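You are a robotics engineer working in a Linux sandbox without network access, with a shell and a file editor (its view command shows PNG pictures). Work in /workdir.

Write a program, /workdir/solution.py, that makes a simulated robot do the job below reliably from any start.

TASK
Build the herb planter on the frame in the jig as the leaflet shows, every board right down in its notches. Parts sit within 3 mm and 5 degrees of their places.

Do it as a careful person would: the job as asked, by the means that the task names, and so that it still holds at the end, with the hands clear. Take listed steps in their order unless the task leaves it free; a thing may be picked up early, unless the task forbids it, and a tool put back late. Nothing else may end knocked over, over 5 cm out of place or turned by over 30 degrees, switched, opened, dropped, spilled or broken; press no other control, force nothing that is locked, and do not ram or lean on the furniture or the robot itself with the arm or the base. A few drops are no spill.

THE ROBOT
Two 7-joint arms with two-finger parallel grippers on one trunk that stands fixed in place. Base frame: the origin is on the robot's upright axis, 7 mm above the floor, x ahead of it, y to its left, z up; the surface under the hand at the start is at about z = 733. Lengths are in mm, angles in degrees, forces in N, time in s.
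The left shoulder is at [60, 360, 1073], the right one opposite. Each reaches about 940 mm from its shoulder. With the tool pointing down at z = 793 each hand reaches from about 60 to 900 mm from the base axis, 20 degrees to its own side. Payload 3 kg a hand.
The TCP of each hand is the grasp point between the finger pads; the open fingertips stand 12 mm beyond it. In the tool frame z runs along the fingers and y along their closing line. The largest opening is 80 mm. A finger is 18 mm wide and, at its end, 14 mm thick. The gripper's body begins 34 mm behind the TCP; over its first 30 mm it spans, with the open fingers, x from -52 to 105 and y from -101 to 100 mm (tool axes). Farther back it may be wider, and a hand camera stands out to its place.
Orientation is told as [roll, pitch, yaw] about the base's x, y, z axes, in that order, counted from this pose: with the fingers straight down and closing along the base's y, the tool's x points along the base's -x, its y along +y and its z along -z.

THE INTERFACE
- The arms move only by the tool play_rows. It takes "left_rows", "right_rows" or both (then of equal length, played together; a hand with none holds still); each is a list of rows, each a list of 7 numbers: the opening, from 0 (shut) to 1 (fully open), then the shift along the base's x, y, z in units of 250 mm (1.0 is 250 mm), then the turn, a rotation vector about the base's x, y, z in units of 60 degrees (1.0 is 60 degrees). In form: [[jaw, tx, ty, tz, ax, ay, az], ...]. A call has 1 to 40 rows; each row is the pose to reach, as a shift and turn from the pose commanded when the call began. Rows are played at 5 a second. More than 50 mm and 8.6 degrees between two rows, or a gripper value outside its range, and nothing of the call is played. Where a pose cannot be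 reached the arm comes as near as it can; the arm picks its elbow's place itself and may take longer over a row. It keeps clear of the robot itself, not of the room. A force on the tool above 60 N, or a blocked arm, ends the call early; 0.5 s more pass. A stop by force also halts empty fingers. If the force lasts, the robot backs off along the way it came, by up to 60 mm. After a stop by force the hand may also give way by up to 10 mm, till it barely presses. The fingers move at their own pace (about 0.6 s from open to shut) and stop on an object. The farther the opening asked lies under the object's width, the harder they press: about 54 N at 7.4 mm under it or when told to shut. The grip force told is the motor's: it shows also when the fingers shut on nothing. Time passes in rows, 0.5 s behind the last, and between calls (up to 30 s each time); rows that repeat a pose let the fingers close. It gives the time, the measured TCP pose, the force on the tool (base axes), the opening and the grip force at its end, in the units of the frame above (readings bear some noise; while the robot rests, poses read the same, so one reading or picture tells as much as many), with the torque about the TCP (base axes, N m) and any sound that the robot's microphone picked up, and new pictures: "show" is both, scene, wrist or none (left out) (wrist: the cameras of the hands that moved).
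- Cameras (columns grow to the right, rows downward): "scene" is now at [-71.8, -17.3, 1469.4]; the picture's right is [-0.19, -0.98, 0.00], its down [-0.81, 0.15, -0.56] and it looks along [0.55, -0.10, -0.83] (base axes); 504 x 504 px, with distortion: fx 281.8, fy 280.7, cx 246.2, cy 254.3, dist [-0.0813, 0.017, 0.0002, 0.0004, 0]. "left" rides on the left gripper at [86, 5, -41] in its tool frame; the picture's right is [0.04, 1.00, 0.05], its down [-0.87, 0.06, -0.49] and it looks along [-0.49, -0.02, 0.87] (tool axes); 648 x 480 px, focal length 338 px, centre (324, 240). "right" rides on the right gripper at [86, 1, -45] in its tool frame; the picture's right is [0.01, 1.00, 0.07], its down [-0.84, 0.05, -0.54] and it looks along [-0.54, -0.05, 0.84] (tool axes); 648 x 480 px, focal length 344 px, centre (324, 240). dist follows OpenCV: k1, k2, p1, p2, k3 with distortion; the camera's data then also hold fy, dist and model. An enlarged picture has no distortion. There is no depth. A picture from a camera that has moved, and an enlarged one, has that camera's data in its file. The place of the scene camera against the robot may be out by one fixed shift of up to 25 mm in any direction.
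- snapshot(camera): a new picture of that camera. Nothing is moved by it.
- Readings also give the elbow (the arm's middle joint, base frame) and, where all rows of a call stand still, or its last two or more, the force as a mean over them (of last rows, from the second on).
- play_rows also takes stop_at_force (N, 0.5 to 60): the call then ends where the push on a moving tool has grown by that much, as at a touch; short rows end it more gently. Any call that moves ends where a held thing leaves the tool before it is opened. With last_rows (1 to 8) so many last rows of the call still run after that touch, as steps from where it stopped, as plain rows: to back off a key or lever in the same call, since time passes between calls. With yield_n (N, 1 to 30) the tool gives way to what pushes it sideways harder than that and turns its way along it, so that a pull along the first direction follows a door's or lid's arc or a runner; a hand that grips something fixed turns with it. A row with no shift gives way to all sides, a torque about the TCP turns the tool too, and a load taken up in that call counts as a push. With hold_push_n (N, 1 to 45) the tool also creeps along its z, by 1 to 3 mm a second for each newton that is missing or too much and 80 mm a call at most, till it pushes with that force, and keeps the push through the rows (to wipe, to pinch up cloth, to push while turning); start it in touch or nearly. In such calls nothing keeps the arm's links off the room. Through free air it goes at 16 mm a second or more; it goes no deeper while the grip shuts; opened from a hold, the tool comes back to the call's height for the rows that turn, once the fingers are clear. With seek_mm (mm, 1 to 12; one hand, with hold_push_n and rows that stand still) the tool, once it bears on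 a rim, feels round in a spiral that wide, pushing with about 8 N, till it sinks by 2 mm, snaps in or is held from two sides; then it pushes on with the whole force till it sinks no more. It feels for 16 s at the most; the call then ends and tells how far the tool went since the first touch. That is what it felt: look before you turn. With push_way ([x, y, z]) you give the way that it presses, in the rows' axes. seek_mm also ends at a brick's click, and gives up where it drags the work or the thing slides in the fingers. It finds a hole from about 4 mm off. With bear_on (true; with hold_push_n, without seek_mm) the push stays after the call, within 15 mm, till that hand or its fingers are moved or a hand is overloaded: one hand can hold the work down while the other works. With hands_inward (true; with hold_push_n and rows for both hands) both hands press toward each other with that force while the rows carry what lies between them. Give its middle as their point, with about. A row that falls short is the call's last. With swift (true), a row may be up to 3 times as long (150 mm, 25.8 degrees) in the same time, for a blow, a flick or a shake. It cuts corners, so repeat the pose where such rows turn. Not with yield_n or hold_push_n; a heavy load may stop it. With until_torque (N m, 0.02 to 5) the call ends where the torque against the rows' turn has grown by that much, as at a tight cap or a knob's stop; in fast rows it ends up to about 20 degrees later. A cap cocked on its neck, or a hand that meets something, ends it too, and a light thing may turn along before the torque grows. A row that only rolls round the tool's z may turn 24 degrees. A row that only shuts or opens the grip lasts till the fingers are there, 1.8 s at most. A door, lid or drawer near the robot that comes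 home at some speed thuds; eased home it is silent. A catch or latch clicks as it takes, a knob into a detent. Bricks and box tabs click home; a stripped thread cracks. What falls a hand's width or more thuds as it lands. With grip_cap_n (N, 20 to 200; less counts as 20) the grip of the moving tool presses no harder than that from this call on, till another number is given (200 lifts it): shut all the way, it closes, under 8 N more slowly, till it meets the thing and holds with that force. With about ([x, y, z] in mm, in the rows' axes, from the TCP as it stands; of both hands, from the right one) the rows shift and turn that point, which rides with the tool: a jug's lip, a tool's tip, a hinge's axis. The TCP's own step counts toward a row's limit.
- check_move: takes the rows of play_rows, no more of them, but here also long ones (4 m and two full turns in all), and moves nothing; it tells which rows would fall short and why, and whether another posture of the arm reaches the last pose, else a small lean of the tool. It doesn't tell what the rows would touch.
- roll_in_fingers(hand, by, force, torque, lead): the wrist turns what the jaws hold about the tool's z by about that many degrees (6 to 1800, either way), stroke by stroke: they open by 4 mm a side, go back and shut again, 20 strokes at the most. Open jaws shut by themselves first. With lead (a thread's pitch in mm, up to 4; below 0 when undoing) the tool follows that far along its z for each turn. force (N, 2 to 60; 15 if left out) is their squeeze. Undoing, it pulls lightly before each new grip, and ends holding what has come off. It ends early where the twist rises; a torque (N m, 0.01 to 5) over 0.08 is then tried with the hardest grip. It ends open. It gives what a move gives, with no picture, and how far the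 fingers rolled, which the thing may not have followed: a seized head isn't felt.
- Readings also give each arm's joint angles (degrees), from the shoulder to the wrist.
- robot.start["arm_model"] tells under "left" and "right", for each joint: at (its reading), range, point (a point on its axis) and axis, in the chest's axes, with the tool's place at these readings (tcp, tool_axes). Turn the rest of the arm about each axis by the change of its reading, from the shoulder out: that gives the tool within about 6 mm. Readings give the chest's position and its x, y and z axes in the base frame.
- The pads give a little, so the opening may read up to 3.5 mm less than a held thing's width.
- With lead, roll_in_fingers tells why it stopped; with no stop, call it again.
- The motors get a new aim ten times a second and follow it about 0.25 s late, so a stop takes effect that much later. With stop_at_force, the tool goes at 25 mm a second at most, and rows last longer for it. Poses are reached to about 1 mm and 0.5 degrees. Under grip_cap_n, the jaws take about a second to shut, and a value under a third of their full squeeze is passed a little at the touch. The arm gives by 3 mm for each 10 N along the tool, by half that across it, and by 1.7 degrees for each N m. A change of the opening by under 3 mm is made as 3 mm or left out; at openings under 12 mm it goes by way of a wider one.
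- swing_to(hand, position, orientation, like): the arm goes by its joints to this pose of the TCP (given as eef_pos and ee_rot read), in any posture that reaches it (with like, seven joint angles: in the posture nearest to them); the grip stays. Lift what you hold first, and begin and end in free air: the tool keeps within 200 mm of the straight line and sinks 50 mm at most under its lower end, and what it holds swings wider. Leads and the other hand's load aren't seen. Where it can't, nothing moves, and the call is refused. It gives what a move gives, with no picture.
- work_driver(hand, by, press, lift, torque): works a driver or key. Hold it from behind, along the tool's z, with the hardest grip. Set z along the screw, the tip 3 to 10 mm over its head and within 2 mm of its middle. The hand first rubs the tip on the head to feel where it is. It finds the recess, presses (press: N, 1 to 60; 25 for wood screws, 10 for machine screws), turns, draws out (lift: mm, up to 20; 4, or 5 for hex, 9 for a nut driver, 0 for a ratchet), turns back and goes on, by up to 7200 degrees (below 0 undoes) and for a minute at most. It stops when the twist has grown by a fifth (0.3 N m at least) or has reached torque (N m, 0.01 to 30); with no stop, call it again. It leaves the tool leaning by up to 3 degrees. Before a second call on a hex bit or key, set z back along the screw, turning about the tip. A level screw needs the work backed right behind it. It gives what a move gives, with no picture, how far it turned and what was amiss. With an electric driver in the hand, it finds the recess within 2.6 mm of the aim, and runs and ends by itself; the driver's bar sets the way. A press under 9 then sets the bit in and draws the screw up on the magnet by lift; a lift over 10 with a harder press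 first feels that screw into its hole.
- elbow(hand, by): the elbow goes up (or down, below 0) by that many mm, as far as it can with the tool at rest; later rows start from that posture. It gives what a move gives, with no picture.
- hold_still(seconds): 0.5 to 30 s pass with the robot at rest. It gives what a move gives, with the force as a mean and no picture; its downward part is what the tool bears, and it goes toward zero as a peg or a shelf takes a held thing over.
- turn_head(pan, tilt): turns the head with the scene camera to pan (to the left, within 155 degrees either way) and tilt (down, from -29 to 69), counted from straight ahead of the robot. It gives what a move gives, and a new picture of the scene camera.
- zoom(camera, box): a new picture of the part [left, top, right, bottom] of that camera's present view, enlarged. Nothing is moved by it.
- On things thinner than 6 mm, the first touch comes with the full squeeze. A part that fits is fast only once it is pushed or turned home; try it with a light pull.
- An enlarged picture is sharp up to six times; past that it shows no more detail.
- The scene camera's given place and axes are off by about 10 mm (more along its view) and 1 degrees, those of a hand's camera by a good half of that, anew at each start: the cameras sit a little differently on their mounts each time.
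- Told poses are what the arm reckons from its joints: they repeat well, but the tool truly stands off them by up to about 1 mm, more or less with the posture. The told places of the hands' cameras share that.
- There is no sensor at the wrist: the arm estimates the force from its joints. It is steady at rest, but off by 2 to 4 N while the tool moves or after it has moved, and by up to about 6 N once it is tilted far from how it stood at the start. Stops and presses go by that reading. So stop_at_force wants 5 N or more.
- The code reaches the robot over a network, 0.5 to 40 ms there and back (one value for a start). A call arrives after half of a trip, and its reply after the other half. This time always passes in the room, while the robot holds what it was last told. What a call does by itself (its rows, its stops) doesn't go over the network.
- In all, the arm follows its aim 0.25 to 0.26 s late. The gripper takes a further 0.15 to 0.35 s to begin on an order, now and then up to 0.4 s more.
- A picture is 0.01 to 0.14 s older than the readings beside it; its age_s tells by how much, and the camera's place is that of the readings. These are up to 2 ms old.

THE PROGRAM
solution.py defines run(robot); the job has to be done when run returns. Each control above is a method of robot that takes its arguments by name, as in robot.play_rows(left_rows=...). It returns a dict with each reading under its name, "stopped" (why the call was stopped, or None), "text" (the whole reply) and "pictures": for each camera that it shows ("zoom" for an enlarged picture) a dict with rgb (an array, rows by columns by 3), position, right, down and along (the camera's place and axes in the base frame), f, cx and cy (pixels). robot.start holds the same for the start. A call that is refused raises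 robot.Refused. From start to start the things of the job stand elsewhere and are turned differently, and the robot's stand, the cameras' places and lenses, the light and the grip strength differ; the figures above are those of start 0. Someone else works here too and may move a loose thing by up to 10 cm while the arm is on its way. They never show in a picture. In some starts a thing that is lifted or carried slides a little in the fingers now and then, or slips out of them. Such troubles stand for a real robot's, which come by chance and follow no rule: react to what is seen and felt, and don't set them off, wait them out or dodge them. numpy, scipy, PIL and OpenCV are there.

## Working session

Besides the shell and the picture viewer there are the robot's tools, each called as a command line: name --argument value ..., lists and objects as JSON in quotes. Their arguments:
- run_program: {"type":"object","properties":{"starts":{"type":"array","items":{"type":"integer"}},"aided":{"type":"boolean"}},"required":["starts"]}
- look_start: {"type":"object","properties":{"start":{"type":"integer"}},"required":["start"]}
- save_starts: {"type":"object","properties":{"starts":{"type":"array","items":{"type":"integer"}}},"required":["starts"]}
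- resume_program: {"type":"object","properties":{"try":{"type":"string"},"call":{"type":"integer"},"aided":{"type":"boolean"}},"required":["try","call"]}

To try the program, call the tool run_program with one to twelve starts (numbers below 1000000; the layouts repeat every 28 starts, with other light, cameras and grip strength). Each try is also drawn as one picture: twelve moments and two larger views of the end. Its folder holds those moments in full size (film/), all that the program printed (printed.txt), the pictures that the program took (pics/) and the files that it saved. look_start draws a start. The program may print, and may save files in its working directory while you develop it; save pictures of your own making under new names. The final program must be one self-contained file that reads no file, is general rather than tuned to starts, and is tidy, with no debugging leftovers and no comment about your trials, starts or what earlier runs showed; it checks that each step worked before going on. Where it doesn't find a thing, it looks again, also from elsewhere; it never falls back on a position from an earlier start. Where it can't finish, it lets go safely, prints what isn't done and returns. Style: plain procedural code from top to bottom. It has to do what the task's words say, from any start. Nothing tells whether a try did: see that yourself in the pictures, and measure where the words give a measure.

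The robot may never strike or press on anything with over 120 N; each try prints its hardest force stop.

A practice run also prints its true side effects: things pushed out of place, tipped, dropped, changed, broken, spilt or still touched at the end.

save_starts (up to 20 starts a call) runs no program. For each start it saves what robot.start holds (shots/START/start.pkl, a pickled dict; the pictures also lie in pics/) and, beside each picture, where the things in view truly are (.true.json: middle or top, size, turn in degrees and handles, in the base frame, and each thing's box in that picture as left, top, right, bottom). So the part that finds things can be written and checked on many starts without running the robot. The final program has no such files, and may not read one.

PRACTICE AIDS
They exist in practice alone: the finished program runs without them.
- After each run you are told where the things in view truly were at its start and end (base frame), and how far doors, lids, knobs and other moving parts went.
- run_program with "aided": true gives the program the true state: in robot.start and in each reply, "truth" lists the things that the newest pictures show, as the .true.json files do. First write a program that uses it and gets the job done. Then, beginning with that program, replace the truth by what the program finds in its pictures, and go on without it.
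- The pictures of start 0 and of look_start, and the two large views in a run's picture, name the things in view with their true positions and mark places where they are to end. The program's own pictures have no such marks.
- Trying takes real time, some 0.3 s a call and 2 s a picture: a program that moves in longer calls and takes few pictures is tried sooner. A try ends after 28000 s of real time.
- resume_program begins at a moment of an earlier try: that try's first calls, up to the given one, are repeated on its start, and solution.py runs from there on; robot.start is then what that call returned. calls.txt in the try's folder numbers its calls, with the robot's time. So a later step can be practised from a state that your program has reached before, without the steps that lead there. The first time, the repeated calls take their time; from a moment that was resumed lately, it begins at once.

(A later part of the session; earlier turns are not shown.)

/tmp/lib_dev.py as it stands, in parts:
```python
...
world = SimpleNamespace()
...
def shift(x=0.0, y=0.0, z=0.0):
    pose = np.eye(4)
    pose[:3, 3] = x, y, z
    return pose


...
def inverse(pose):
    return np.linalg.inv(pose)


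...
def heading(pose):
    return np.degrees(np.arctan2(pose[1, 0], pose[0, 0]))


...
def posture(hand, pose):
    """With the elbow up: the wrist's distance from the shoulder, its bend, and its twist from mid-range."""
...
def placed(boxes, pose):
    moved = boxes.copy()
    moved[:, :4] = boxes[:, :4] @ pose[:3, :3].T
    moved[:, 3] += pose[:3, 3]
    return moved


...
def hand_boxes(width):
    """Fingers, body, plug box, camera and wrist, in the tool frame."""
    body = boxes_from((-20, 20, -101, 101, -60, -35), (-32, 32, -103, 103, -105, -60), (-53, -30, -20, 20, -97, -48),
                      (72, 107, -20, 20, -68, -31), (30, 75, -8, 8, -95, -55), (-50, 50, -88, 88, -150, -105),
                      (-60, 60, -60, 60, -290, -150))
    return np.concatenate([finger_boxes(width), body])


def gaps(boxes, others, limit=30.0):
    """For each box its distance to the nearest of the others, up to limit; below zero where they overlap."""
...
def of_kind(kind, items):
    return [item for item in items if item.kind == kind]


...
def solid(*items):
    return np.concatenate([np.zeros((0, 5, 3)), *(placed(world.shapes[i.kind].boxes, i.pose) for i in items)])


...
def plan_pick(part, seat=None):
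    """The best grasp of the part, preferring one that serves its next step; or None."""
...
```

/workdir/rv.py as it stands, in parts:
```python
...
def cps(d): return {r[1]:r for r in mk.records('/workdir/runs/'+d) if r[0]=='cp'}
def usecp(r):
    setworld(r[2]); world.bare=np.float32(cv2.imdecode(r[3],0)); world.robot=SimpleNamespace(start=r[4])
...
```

View /tmp/v.png

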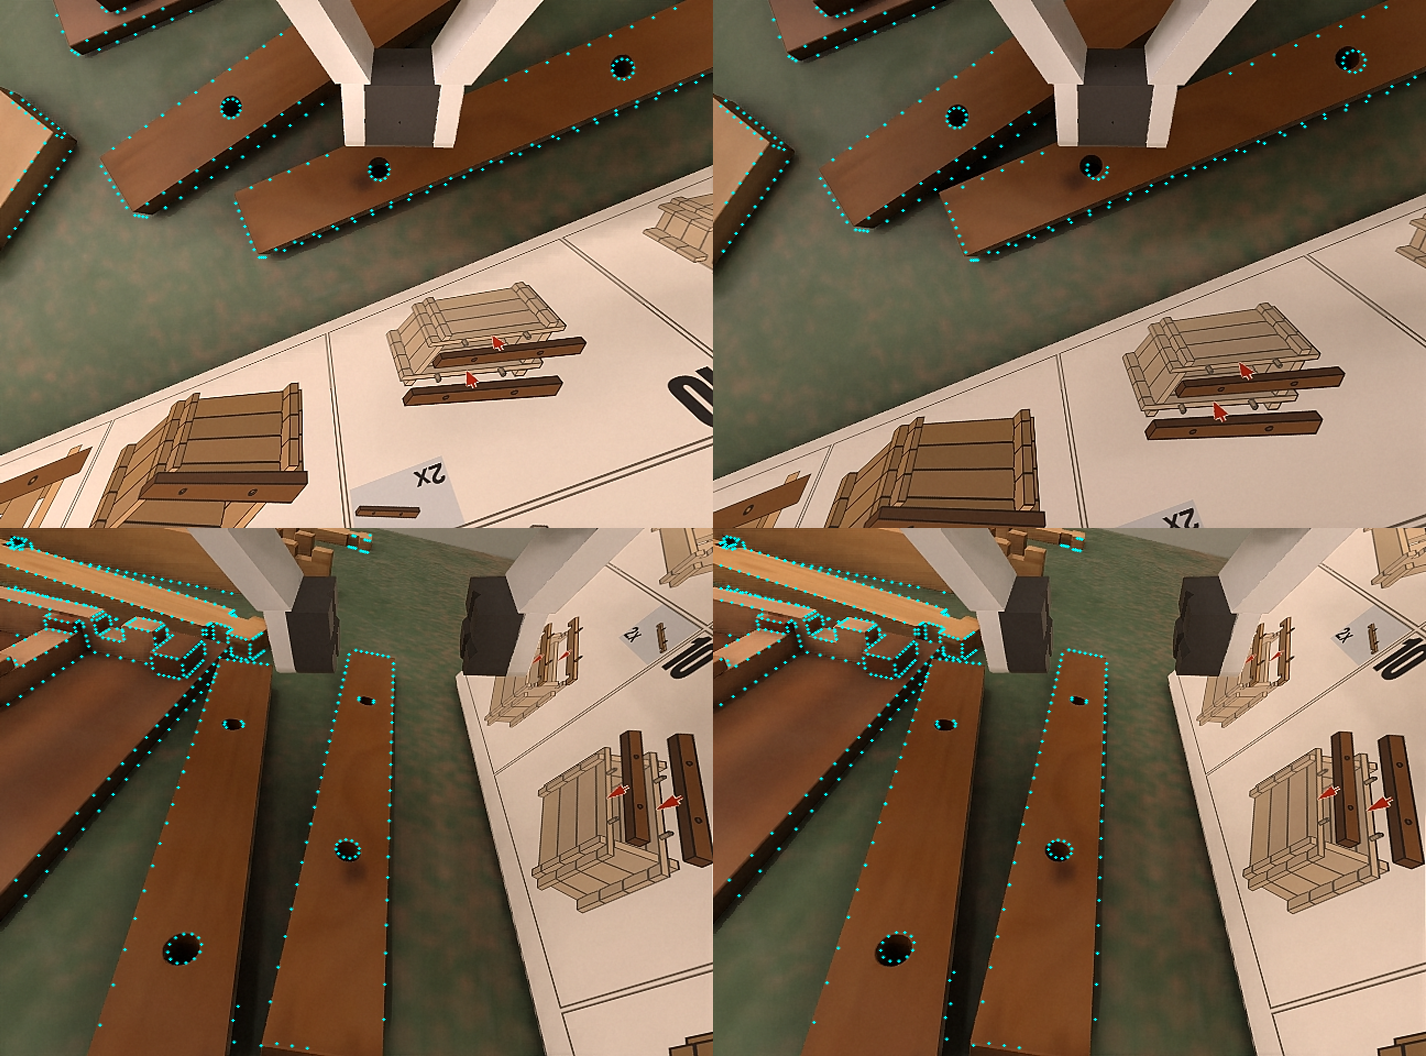

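View /workdir/runs/022_start40/film.png

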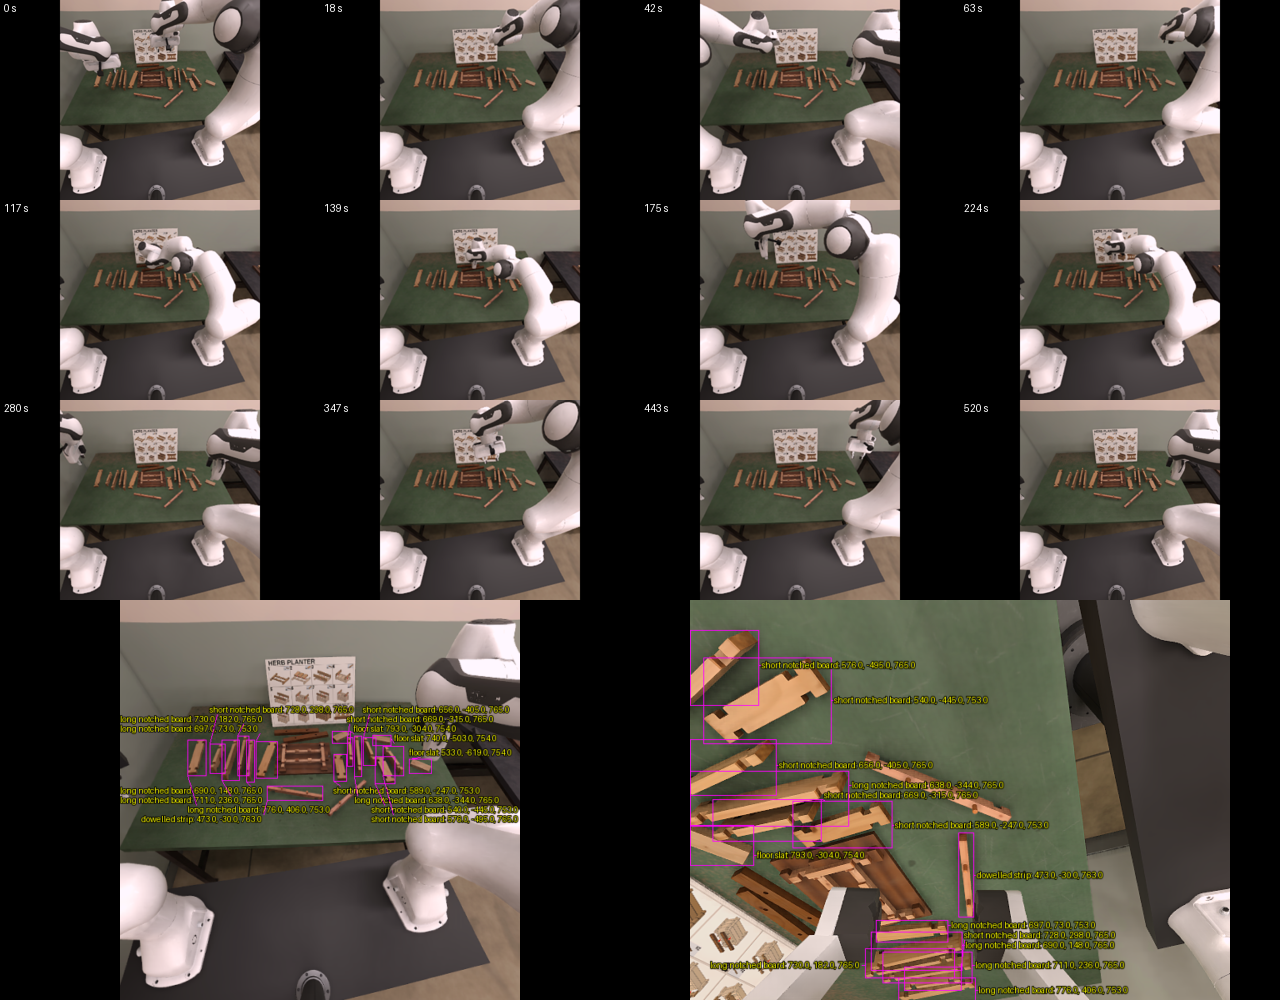

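```bash
cd /workdir && cat > t29.py <<'EOF'
from sv import *
C=cps('022_start40'); print(list(C))
usecp(C[126]); 
caps=of_kind('cap',world.loose)
for p in caps:
    pl=plan_pick(p); print(p.pose[:3,3],heading(p.pose),pl and (pl.cost,pl.grasp.cost,pl.grasp.hold,pl.jaw,pl.grasp.width))
    if pl:
        tool=p.pose@inverse(pl.grip); print(tool, posture(pl.hand,tool))
        for dz in (0,9,12,15):
          print('dz',dz)
          for it in world.fixed+world.loose:
            g=gaps(placed(hand_boxes(pl.jaw),shift(z=dz)@tool),solid(it))
            if g.min()<12: print('  ',it.kind,it is p,np.round(g,1))
print(inverse(world.jig.pose)@world.fixed[2].pose, world.scale)
usecp(C[57])
for p in of_kind('cap',world.loose):
    pl=plan_pick(p); print(p.pose[:3,3],heading(p.pose),pl and (pl.cost,pl.grasp.cost,pl.grasp.hold,pl.jaw,pl.grasp.width))
EOF
python t29.py; grep -A3 "^  7[0-3] " runs/022_start40/log.txt | cut -c1-250
```

```text
[57, 65, 126, 186, 245, 300, 309]
[ 816.23 -126.41  754.75] 95.0283115510793 (np.float64(4.51500703730774), np.float64(1.8922975651354756), np.float64(10.757278588030527), np.float64(34.70512396497101), np.float64(28.705123964971012))
[[  -0.08    1.     -0.03  814.48]
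 [   0.94    0.09    0.34 -106.53]
 [   0.34   -0.     -0.94  763.95]
 [   0.      0.      0.      1.  ]] (np.float64(705.4366961914925), np.float64(56.99546384789721), np.float64(-132.05660490720777))
dz 0
   jig False [ 7.6 13.7 17.5 23.8 30.  30.  30.  30.  30.  30.  30.  30.  30.  30.  30. ]
   cap True [ 3.   4.8 10.4 16.7  3.   4.8 10.4 16.7 27.7 30.  28.6 30.  30.  30.  30. ]
   cap False [30.  30.  30.  30.   5.5  4.8 10.4 16.7 27.7 30.  28.6 30.  30.  30.  30. ]
dz 9
   jig False [11.3 20.9 26.5 30.  30.  30.  30.  30.  30.  30.  30.  30.  30.  30.  30. ]
   cap True [ 3.  13.8 19.4 25.7  3.  13.8 19.4 25.7 30.  30.  30.  30.  30.  30.  30. ]
   cap False [30.  30.  30.  30.   6.  13.8 19.4 25.7 30.  30.  30.  30.  30.  30.  30. ]
dz 12
   cap True [ 3.  16.8 22.4 28.7  3.  16.8 22.4 28.7 30.  30.  30.  30.  30.  30.  30. ]
   cap False [30.  30.  30.  30.   6.2 16.8 22.4 28.7 30.  30.  30.  30.  30.  30.  30. ]
dz 15
   cap True [ 3.  19.8 25.4 30.   3.  19.8 25.4 30.  30.  30.  30.  30.  30.  30.  30. ]
   cap False [30.  30.  30.  30.   6.4 19.8 25.4 30.  30.  30.  30.  30.  30.  30.  30. ]
[868.7  -87.13 754.75] 84.88034254060142 (np.float64(17.60862146607288), np.float64(14.450785329252255), np.float64(2.47413460853676), np.float64(31.705123964971012), np.float64(28.705123964971012))
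[[  -0.05   -0.98    0.2   864.68]
 [  -0.98    0.09    0.16 -132.01]
 [  -0.17   -0.19   -0.97  768.71]
 [   0.      0.      0.      1.  ]] (np.float64(713.0636155506801), np.float64(47.21526627851094), np.float64(30.461466365837538))
dz 0
   leaflet False [30.  30.  30.  30.  30.  30.  30.  30.   9.2 22.4 30.  30.  30.  30.  30. ]
   cap False [30.  30.  30.  30.   3.1  5.  10.  15.7 26.1 30.  30.  14.3 30.  30.  30. ]
   cap True [ 3.  14.5 20.3 26.9 -1.3  8.7 14.6 21.3 30.  30.  30.  22.4 30.  30.  30. ]
dz 9
   cap False [30.  30.  30.  30.   5.  14.  19.  24.7 30.  30.  30.  23.3 30.  30.  30. ]
   cap True [ 5.3 23.5 29.3 30.  -1.  17.5 23.4 30.  30.  30.  30.  30.  30.  30.  30. ]
dz 12
   cap False [30.  30.  30.  30.   5.7 17.  22.  27.7 30.  30.  30.  26.3 30.  30.  30. ]
   cap True [ 8.3 26.5 30.  30.   1.9 20.5 26.4 30.  30.  30.  30.  30.  30.  30.  30. ]
dz 15
   cap False [30.  30.  30.  30.   6.3 20.  25.  30.  30.  30.  30.  29.3 30.  30.  30. ]
   cap True [11.3 29.5 30.  30.   4.9 23.4 29.3 30.  30.  30.  30.  30.  30.  30.  30. ]
[[  1.    -0.05  -0.03  61.82]
 [  0.06   0.87   0.48 262.08]
 [  0.    -0.48   0.87   1.66]
 [  0.     0.     0.     1.  ]] 0.9568374654990337
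[ 816.14 -126.67  754.75] 95.00258789763775 (np.float64(4.112267807316034), np.float64(1.8922975651354756), np.float64(10.757278588030527), np.float64(38.70512396497101), np.float64(28.705123964971012))
[878.8  -82.38 754.75] 84.83541992950424 None
  70  134.6 confirm cap [ 0.25 -1.03  0.    0.   -0.   -0.16] 0.81 False
  72  138.6 feel [ 1.1   0.18  9.3   0.08 -0.04  0.13] [-0.7, 0.2, 3.0] stopped in row 11 (right hand): the force on the tool changed by as much as was asked; the commanded pose now lies on the row's line, as far along as the tool got
  74  141.4 SETBACK the part could not be gripped
 126  203.7 loose [3, 6, 6, 2, 2] [0.8  0.8  0.81] 0.87 0
 126  203.7 --- checkpoint 0 elbows [-145.1, 347.9, 1327.1] [-144.0, -346.0, 1327.9]
```

```bash
cd /workdir && for d in runs/016_* runs/02[12]_*; do grep -A4 -E "PICK|SLIDE" $d/log.txt | grep -E "PICK|SLIDE|slid|confirm| grip " | sed 's/  */ /g' | awk -v d=$(basename $d) '/PICK/{split($0,a,"grip \\["); split(a[2],b,"]"); n=split(b[1],c," "); p=(c[2]*c[2]>0.01 || c[3]>19)} /SLIDE/{p=1} p&&/PICK|SLIDE| grip [0-9]/{print d, $0}' | cut -c1-150; done
```

```text
016_start0  61 74.9 SLIDE right cap [ 865.14 -259.07 763.66] [ 0.59 -0.25 -0.77] [-35.36 -35.36 0. ]
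016_start0  70 108.3 PICK right cap 2 [ 829.65 -295.02 740.23] grip [-24.28 1.45 13.83] jaw 41.67 cost 8.94 True
016_start0  78 119.8 grip 31.0 31.67 53.9 [1.2, -1.3, 0.0]
016_start1  59 71.8 SLIDE right cap [ 875.16 -208.22 762.58] [ 0.53 -0.36 -0.77] [ -0. -150. 0.]
016_start1  117 160.9 SLIDE right cap [ 875.81 -356.52 762.57] [ 0.56 -0.32 -0.77] [-7.07 -7.07 0. ]
016_start1  128 184.0 PICK right cap 2 [ 869.78 -362.3 739. ] grip [-24.72 2.29 11.78] jaw 42.25 cost 10.73 True
016_start1  136 196.5 grip 32.9 32.25 31.5 [1.0, 0.0, 0.0]
016_start1  630 798.7 PICK right cap 2 [ 822.09 -230.44 739. ] grip [92.03 0. 42.28] jaw 48.25 cost 11.31 False
016_start1  637 811.4 grip 31.6 32.25 30.9 [0.1, -1.7, 1.4]
016_start2  58 73.5 SLIDE right slat [ 907.87 -483.02 767.48] [ 0.5 -0.4 -0.77] [-60. 0. 0.]
016_start2  70 104.8 SLIDE right cap [ 917.08 -252.69 767.48] [ 0.59 -0.25 -0.77] [-40. -69.28 0. ]
016_start2  131 172.4 SLIDE right cap [ 877.45 -321.39 767.47] [ 0.57 -0.3 -0.77] [ 0. 10. 0.]
016_start2  145 195.9 PICK right cap 2 [ 878.07 -311.48 744.79] grip [-64.54 1.19 22.88] jaw 38.91 cost 10.13 True
016_start2  154 208.0 grip 28.1 28.91 62.8 [1.8, -0.4, -1.6]
016_start2  488 592.1 PICK right short 2 [741.78 181.42 756.07] grip [ 4.26 0. 20.79] jaw 29.49 cost 4.54 True
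016_start2  494 601.0 grip 13.3 13.49 63.3 [2.0, -0.9, -0.5]
016_start3  62 72.0 SLIDE right cap [ 884.22 -158.3 764.2 ] [ 0.62 -0.18 -0.77] [-23.29 -86.93 0. ]
016_start3  125 165.2 PICK right cap 2 [ 868.22 -199.39 741.54] grip [61.2 -0. 32.02] jaw 44.87 cost 6.95 True
016_start3  132 188.1 grip 28.2 28.87 49.5 [-1.9, -1.5, -0.5]
016_start3  144 203.9 SLIDE right slat [ 902.17 -362.17 764.21] [ 0.45 -0.46 -0.77] [-38.82 144.89 0. ]
016_start3  155 220.6 PICK right slat 2 [ 864.09 -215.7 741.53] grip [-35.27 1.1 10.47] jaw 54.5 cost 11.58 False
016_start3  163 231.6 grip 38.1 38.5 49.2 [0.2, -1.4, 0.8]
016_start3  580 741.9 PICK right cap 2 [ 802.05 -221.21 741.54] grip [40.4 0. 24.45] jaw 44.87 cost 5.37 True
016_start3  591 758.6 grip 28.2 28.87 49.3 [-1.8, -1.8, 0.5]
016_start4  65 71.8 PICK left long 1 [910.3 308.56 754.07] grip [89.72 0. 64.08] jaw 54.0 cost 9.55 True
016_start4  72 101.1 grip 37.0 38.0 51.9 [1.1, -0.2, 0.9]
016_start4  141 175.8 PICK right slat 2 [ 858.75 -666.62 755.03] grip [-6.7 0. 20.03] jaw 54.58 cost 8.91 True
016_start4  148 185.2 grip 37.0 38.58 52.1 [1.5, -0.6, 1.7]
016_start4  188 230.3 PICK right long 2 [ 598.08 -435.28 766.32] grip [-16.85 0. 19.87] jaw 23.5 cost 3.95 True
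016_start4  195 240.6 grip 12.5 13.5 52.1 [-0.6, -0.3, 0.7]
016_start4  274 321.3 SLIDE right cap [ 888.85 -242.12 777.72] [ 0.6 -0.24 -0.77] [-25. -43.3 0. ]
016_start4  303 335.3 SLIDE right cap [ 884.13 -244.6 777.72] [ 0.6 -0.24 -0.77] [-15. -25.98 0. ]
016_start4  335 346.5 SLIDE right cap [ 891.88 -225.24 777.72] [ 0.6 -0.23 -0.77] [-20. -34.64 0. ]
016_start4  801 949.5 PICK right strip 2 [ 642.07 -350.15 756.68] grip [40.22 0. 44.35] jaw 29.5 cost 5.95 True
016_start4  810 961.4 grip 13.5 13.5 52.5 [0.7, 0.8, 1.6]
016_start5  52 68.8 SLIDE right cap [ 853.59 -148.56 772.59] [ 0.62 -0.17 -0.77] [-35.36 -35.36 0. ]
016_start5  61 100.5 SLIDE left cap [880.34 141.38 772.59] [ 0.62 0.17 -0.77] [-34.64 -20. 0. ]
016_start5  74 120.9 SLIDE left cap [848.52 121.04 772.43] [ 0.46 0.11 -0.88] [ -7.76 -28.98 0. ]
016_start5  134 190.0 PICK right cap 2 [838.05 90.46 749.74] grip [92.39 0. 64.33] jaw 32.54 cost 10.97 True
016_start5  142 214.6 grip 29.3 29.54 25.5 [0.7, -1.0, 2.0]
016_start5  153 233.6 SLIDE right slat [ 895.43 -468.51 772.6 ] [ 0.51 -0.39 -0.77] [-90. 0. 0.]
016_start5  594 806.5 PICK right cap 2 [ 818.23 -184.12 749.73] grip [41.43 -0. 24.63] jaw 45.54 cost 5.7 True
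016_start5  601 818.8 grip 29.3 29.54 24.8 [0.1, 1.1, 0.2]
016_start6  55 72.2 SLIDE right cap [ 870.42 -141.74 763.09] [ 0.62 -0.17 -0.77] [-15. -25.98 0. ]
016_start6  65 105.3 PICK right cap 2 [ 862.89 -120.3 740.02] grip [-56.38 1.16 21.13] jaw 33.34 cost 10.86 True
016_start6  73 118.4 grip 30.4 30.34 59.3 [-0.3, -0.3, -0.2]
016_start7  341 416.4 PICK right short 2 [ 524.45 -509.36 769.24] grip [-26.05 0. 19.66] jaw 20.17 cost 4.17 True
016_start7  347 425.4 grip 13.0 14.17 67.8 [-0.3, -0.9, 1.2]
016_start7  659 823.5 PICK right cap 2 [ 875.07 -385.95 757.39] grip [-46.56 1.01 9.65] jaw 46.37 cost 11.81 False
016_start7  665 832.6 grip 30.2 30.37 67.9 [0.1, -1.0, 0.9]
016_start8  56 73.0 SLIDE right cap [ 866.78 -172.05 768.88] [ 0.55 -0.34 -0.77] [ -31.06 -115.91 0. ]
016_start8  65 107.0 PICK right cap 2 [ 836.25 -287.14 746.22] grip [-22.1 2.4 12.36] jaw 38.82 cost 11.7 True
016_start8  73 119.6 grip 28.8 28.82 41.4 [-1.2, -0.5, 0.9]
016_start8  515 681.3 PICK right cap 2 [ 810.24 -162.92 746.22] grip [98.66 -0. 45.67] jaw 44.82 cost 11.49 False
016_start8  525 698.6 grip 28.0 28.82 41.2 [-0.6, 0.8, 1.3]
016_start9  61 71.1 SLIDE right cap [854.62 -76.26 765.71] [ 0.63 -0.12 -0.77] [-12.94 -48.3 0. ]
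016_start9  75 104.1 PICK right cap 2 [ 842.78 -125.17 742.95] grip [-44.8 1.04 9.89] jaw 39.22 cost 8.28 True
016_start9  83 115.5 grip 29.0 29.22 49.6 [-1.0, 0.2, 0.3]
021_start28  53 72.8 SLIDE right cap [ 865.9 -258.69 765.28] [ 0.51 -0.39 -0.77] [-35.36 -35.36 0. ]
021_start28  61 107.9 PICK right cap 2 [ 830.12 -294.67 741.86] grip [-24.27 1.45 13.84] jaw 41.65 cost 9.05 False
021_start28  69 120.3 grip 31.0 31.65 47.1 [0.0, -0.1, 1.0]
021_start28  429 643.4 PICK right strip 2 [717.09 172.45 743.65] grip [45.27 0. 23.52] jaw 30.77 cost 5.39 True
021_start28  438 659.6 grip 14.2 14.77 47.7 [-0.5, 1.6, 3.0]
021_start37  54 73.4 SLIDE right cap [854.03 -75.87 766.18] [ 0.58 -0.28 -0.77] [-12.94 -48.3 0. ]
021_start37  464 666.5 PICK right cap 2 [ 839.39 -122.02 743.42] grip [-22.36 1.04 9.9 ] jaw 45.16 cost 11.91 False
021_start37  469 675.1 grip 28.5 29.16 49.2 [-3.9, -2.8, 0.9]
021_start39  54 72.4 SLIDE right cap [ 907.92 -281.13 772.07] [ 0.49 -0.41 -0.77] [-28.28 -28.28 0. ]
021_start39  109 161.6 PICK right cap 2 [ 880.26 -307.87 749.45] grip [-10.99 2.41 12.38] jaw 38.66 cost 12.76 False
021_start39  115 183.6 grip 27.4 28.66 66.8 [1.4, -0.3, 3.8]
021_start39  178 264.1 PICK right long 2 [743.69 -77.91 760.62] grip [-24.67 0. 19.39] jaw 29.37 cost 4.52 True
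021_start39  183 272.4 grip 12.5 13.37 67.0 [-0.3, 0.7, 0.2]
021_start39  387 549.8 PICK right short 1 [ 399.93 -527.74 748.49] grip [29.42 0. 21.53] jaw 53.64 cost 6.03 True
021_start39  392 559.9 grip 36.5 37.64 67.0 [-0.6, 0.5, 0.0]
021_start39  568 805.7 PICK right cap 2 [ 827.79 -292.41 749.45] grip [81.36 0. 39.42] jaw 44.66 cost 11.48 False
021_start39  576 819.6 grip 27.7 28.66 66.6 [0.6, 1.7, -0.3]
021_start40  47 70.7 SLIDE right cap [ 873.53 -127.54 777.49] [ 0.56 -0.31 -0.77] [-8.66 -5. 0. ]
021_start42  53 77.5 SLIDE right cap [ 875.98 -202.18 759.11] [ 0.53 -0.36 -0.77] [-23.29 -86.93 0. ]
021_start43  53 71.5 PICK right cap 2 [840.21 -93.46 755.61] grip [-49.54 0.97 9.23] jaw 42.31 cost 8.09 False
021_start43  59 103.7 grip 31.9 32.31 42.9 [2.3, 1.9, 1.6]
021_start43  65 115.1 SLIDE right cap [ 901.7 -113.2 779.2] [ 0.62 -0.15 -0.77] [-57.96 -15.53 0. ]
021_start43  73 128.9 PICK right cap 2 [ 845.55 -129.18 755.61] grip [-61.93 0.97 9.23] jaw 48.31 cost 8.3 False
021_start43  79 138.8 grip 32.1 32.31 43.1 [1.2, 0.3, -0.7]
021_start46  46 66.9 SLIDE right cap [ 878.09 -123.98 775.6 ] [ 0.56 -0.31 -0.77] [-25. -43.3 0. ]
021_start46  136 213.4 PICK right slat 2 [ 938.97 -377.6 753.09] grip [-31. 0. 21.2] jaw 53.68 cost 12.44 False
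021_start46  141 222.2 grip 37.0 37.68 27.8 [3.1, -0.5, 1.0]
021_start46  261 406.6 PICK right cap 2 [ 853.84 -166.32 753.09] grip [-32.5 1.06 10.1 ] jaw 44.26 cost 7.81 False
021_start46  266 415.1 grip 28.0 28.26 27.5 [0.0, 0.8, 1.5]
021_start66  63 108.2 PICK right slat 2 [ 820.17 -122.64 740.24] grip [ 0. 1.09 10.39] jaw 55.04 cost 10.57 False
021_start66  69 118.8 grip 38.4 39.04 57.6 [1.0, 1.9, 0.7]
021_start66  98 160.9 PICK right slat 2 [ 904.09 -216.78 740.24] grip [32.57 0. 21.48] jaw 55.04 cost 12.34 False
021_start66  105 175.2 grip 38.1 39.04 57.9 [1.3, 2.5, -0.1]
021_start66  207 317.9 PICK left cap 2 [868.79 26.37 740.24] grip [-62.12 0. 32.24] jaw 45.28 cost 7.4 False
021_start66  212 327.1 grip 28.3 29.28 58.1 [1.1, -0.3, 0.5]
021_start72  53 72.1 SLIDE right cap [ 839.61 -124.05 764.31] [ 0.57 -0.3 -0.77] [-12.94 -48.3 0. ]
021_start97  59 111.5 SLIDE right cap [ 873.53 -108.88 762.69] [ 0.57 -0.3 -0.77] [-77.94 -45. 0. ]
021_start97  147 241.0 PICK right slat 2 [ 926.72 -417.83 740.33] grip [26.57 -0. 26.9 ] jaw 52.92 cost 14.69 False
021_start97  155 254.6 grip 36.0 36.92 54.2 [1.0, 0.7, -0.6]
022_start38  93 152.9 PICK right slat 2 [ 903.74 -216.59 740.73] grip [32.56 0. 21.48] jaw 55.03 cost 12.33 False
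022_start38  98 160.9 grip 38.0 39.03 61.6 [1.6, -0.8, 1.1]
022_start38  201 304.5 PICK left cap 2 [868.66 26.42 740.73] grip [-51.56 0. 28.39] jaw 45.27 cost 7.12 False
022_start38  206 313.6 grip 28.8 29.27 62.4 [0.5, -0.3, 1.6]
022_start40  57 82.3 SLIDE right cap [ 873.95 -127.73 777.38] [ 0.56 -0.31 -0.77] [-8.66 -5. 0. ]
022_start40  65 125.2 PICK right cap 2 [868.21 -86.78 754.74] grip [-41.99 2.66 21.32] jaw 31.71 cost 17.6 False
022_start40  126 203.7 PICK right cap 2 [868.7 -87.13 754.75] grip [-41.99 2.66 21.32] jaw 31.71 cost 17.61 False
022_start40  186 295.2 PICK right cap 2 [868.77 -86.69 754.75] grip [-41.99 2.66 21.32] jaw 31.71 cost 17.61 False
022_start40  245 398.5 PICK right cap 2 [869.55 -86.4 754.75] grip [-41.99 2.66 21.32] jaw 31.71 cost 17.62 False
022_start40  300 487.1 PICK right cap 2 [869.75 -86.19 754.75] grip [-41.99 2.66 21.32] jaw 31.71 cost 17.62 False
022_start42  55 74.4 SLIDE right cap [ 875.43 -201.92 764.31] [ 0.53 -0.36 -0.77] [-23.29 -86.93 0. ]
022_start42  100 165.4 PICK right slat 2 [ 915.3 -445.09 741.64] grip [ 3.65 0. 21.81] jaw 54.5 cost 12.29 True
022_start42  106 177.0 grip 37.1 38.5 58.3 [3.6, -0.2, 1.6]
022_start42  136 216.2 PICK right long 2 [ 611.68 -458.81 752.9 ] grip [-16.83 0. 19.86] jaw 23.48 cost 4.16 True
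022_start42  141 225.5 grip 12.5 13.48 57.6 [1.2, 0.3, 2.2]
022_start42  385 563.4 PICK right strip 2 [ 585.07 -418.56 743.27] grip [40.12 0. 44.29] jaw 29.48 cost 7.19 True
022_start42  396 585.0 grip 13.3 13.48 58.0 [2.3, -0.1, -1.5]
022_start44  55 74.2 SLIDE right cap [ 839.75 -123.55 764.83] [ 0.57 -0.3 -0.77] [-12.94 -48.3 0. ]
022_start45  52 72.3 SLIDE right cap [ 897.42 -175.61 764.06] [ 0.54 -0.35 -0.77] [-40. -69.28 0. ]
022_start45  95 164.4 PICK right slat 2 [ 940.02 -424. 741.59] grip [-30.79 0. 21.16] jaw 53.49 cost 12.59 False
022_start45  100 172.9 grip 36.4 37.49 67.8 [-1.9, -0.2, 0.6]
022_start45  236 376.1 PICK right cap 2 [ 849.11 -159.71 741.59] grip [-21.56 1.06 10.13] jaw 44.12 cost 7.57 False
022_start45  243 388.1 grip 27.4 28.12 67.9 [-1.0, 0.6, 2.2]
022_start47  51 71.5 PICK right cap 2 [ 882.58 -165.85 739.5 ] grip [-88.73 2.4 12.34] jaw 38.94 cost 14.51 False
022_start47  57 104.7 grip 28.6 28.94 40.9 [-0.5, 2.8, 1.4]
022_start47  537 800.4 PICK right cap 2 [ 829.6 -156.15 739.5 ] grip [99.11 0. 45.8 ] jaw 44.94 cost 12.3 False
022_start47  543 812.4 grip 28.2 28.94 40.2 [-2.9, 2.5, 0.3]
022_start57  54 74.5 SLIDE right cap [ 874.78 -206.3 763.23] [ 0.53 -0.36 -0.77] [ -0. -150. 0.]
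022_start57  63 115.0 SLIDE right cap [ 875.08 -354.71 763.23] [ 0.46 -0.45 -0.77] [ -0. -140. 0.]
022_start57  70 130.7 PICK right cap 2 [ 876.33 -495.5 739.66] grip [-12.35 -2.29 11.79] jaw 42.21 cost 11.86 False
022_start57  78 147.6 grip 32.7 32.21 32.0 [0.4, 0.8, 1.1]
022_start57  427 628.9 PICK right cap 2 [ 822.35 -228.54 739.67] grip [91.93 0. 42.25] jaw 48.21 cost 11.56 False
022_start57  433 642.0 grip 31.7 32.21 32.1 [-3.5, 0.3, 0.2]
022_start61  62 88.5 SLIDE right cap [ 854.5 -148.16 772.75] [ 0.56 -0.32 -0.77] [-35.36 -35.36 0. ]
022_start61  70 126.2 SLIDE left cap [884.42 142.84 772.59] [ 0.45 0.12 -0.88] [-20.71 77.27 0. ]
022_start61  82 149.6 SLIDE right slat [ 898.47 -470.93 772.59] [ 0.29 -0.37 -0.88] [-90. 0. 0.]
022_start61  480 728.4 PICK left cap 2 [860.72 218.63 749.88] grip [-22.69 -1.03 9.81] jaw 45.6 cost 11.71 False
022_start61  487 742.8 grip 29.1 29.6 54.7 [4.4, -0.4, 0.4]
022_start67  57 79.1 SLIDE right cap [ 907.26 -281.59 771.84] [ 0.49 -0.41 -0.77] [-28.28 -28.28 0. ]
022_start67  66 114.9 PICK right cap 2 [ 879.38 -310.32 749.22] grip [-21.97 2.41 12.38] jaw 38.66 cost 12.32 False
022_start67  72 126.1 grip 28.4 28.66 37.9 [-0.9, -0.7, 0.0]
022_start67  131 205.7 PICK right long 2 [742.71 -78.45 760.4 ] grip [-24.67 0. 19.39] jaw 29.37 cost 4.5 True
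022_start67  136 214.1 grip 12.5 13.37 38.0 [0.7, -0.6, 1.4]
022_start67  470 686.0 PICK right cap 2 [ 826.84 -292.77 749.22] grip [81.37 0. 39.42] jaw 44.66 cost 11.47 False
022_start67  478 700.1 grip 27.8 28.66 37.7 [0.5, -1.5, 1.7]
022_start71  51 74.7 PICK right cap 2 [840.25 -93.17 756.82] grip [-2.03 -1.22 11.57] jaw 38.28 cost 8.34 False
022_start71  58 112.6 grip 31.9 32.28 60.8 [0.1, 1.6, 2.9]
022_start71  67 130.2 SLIDE right cap [ 901.77 -112.91 780.4 ] [ 0.62 -0.15 -0.77] [-57.96 -15.53 0. ]
022_start71  129 216.4 PICK right cap 2 [ 843.17 -128.38 756.81] grip [-61.74 1.11 -0.12] jaw 48.28 cost 7.89 False
022_start71  135 228.2 grip 32.4 32.28 60.6 [-0.6, 0.4, 2.6]
022_start74  57 83.8 SLIDE right cap [ 878.52 -123.7 775.65] [ 0.56 -0.31 -0.77] [-25. -43.3 0. ]
022_start74  65 120.7 PICK right cap 2 [ 853.79 -165.35 753.14] grip [-54.16 1.06 10.1 ] jaw 44.26 cost 8.55 False
022_start74  72 132.9 grip 27.7 28.26 60.0 [-1.0, 1.6, 0.1]
022_start74  115 193.0 PICK right slat 2 [ 939.53 -377.6 753.14] grip [-31. -0. 21.2] jaw 53.68 cost 12.44 False
022_start74  120 201.7 grip 36.6 37.68 60.3 [-0.2, -0.4, 0.8]
022_start97  72 132.6 SLIDE right cap [ 873.56 -108.9 762.52] [ 0.57 -0.3 -0.77] [-77.94 -45. 0. ]
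022_start97  166 271.2 PICK right slat 2 [ 928.03 -417.16 740.15] grip [26.62 0. 26.91] jaw 52.96 cost 14.7 False
022_start97  173 284.0 grip 36.0 36.96 54.4 [1.8, 0.6, 1.7]
022_start97  197 316.7 PICK right long 2 [619.02 89.32 750.96] grip [-23.92 0. 19.24] jaw 28.94 cost 4.52 True
022_start97  203 327.2 grip 11.8 12.94 53.9 [0.5, -0.6, 0.6]
022_start97  601 895.2 PICK right cap 2 [ 797.83 -154.63 740.15] grip [43.62 0. 36.73] jaw 37.72 cost 7.42 True
022_start97  608 910.1 grip 27.1 27.72 54.3 [0.5, 0.9, 0.8]
```

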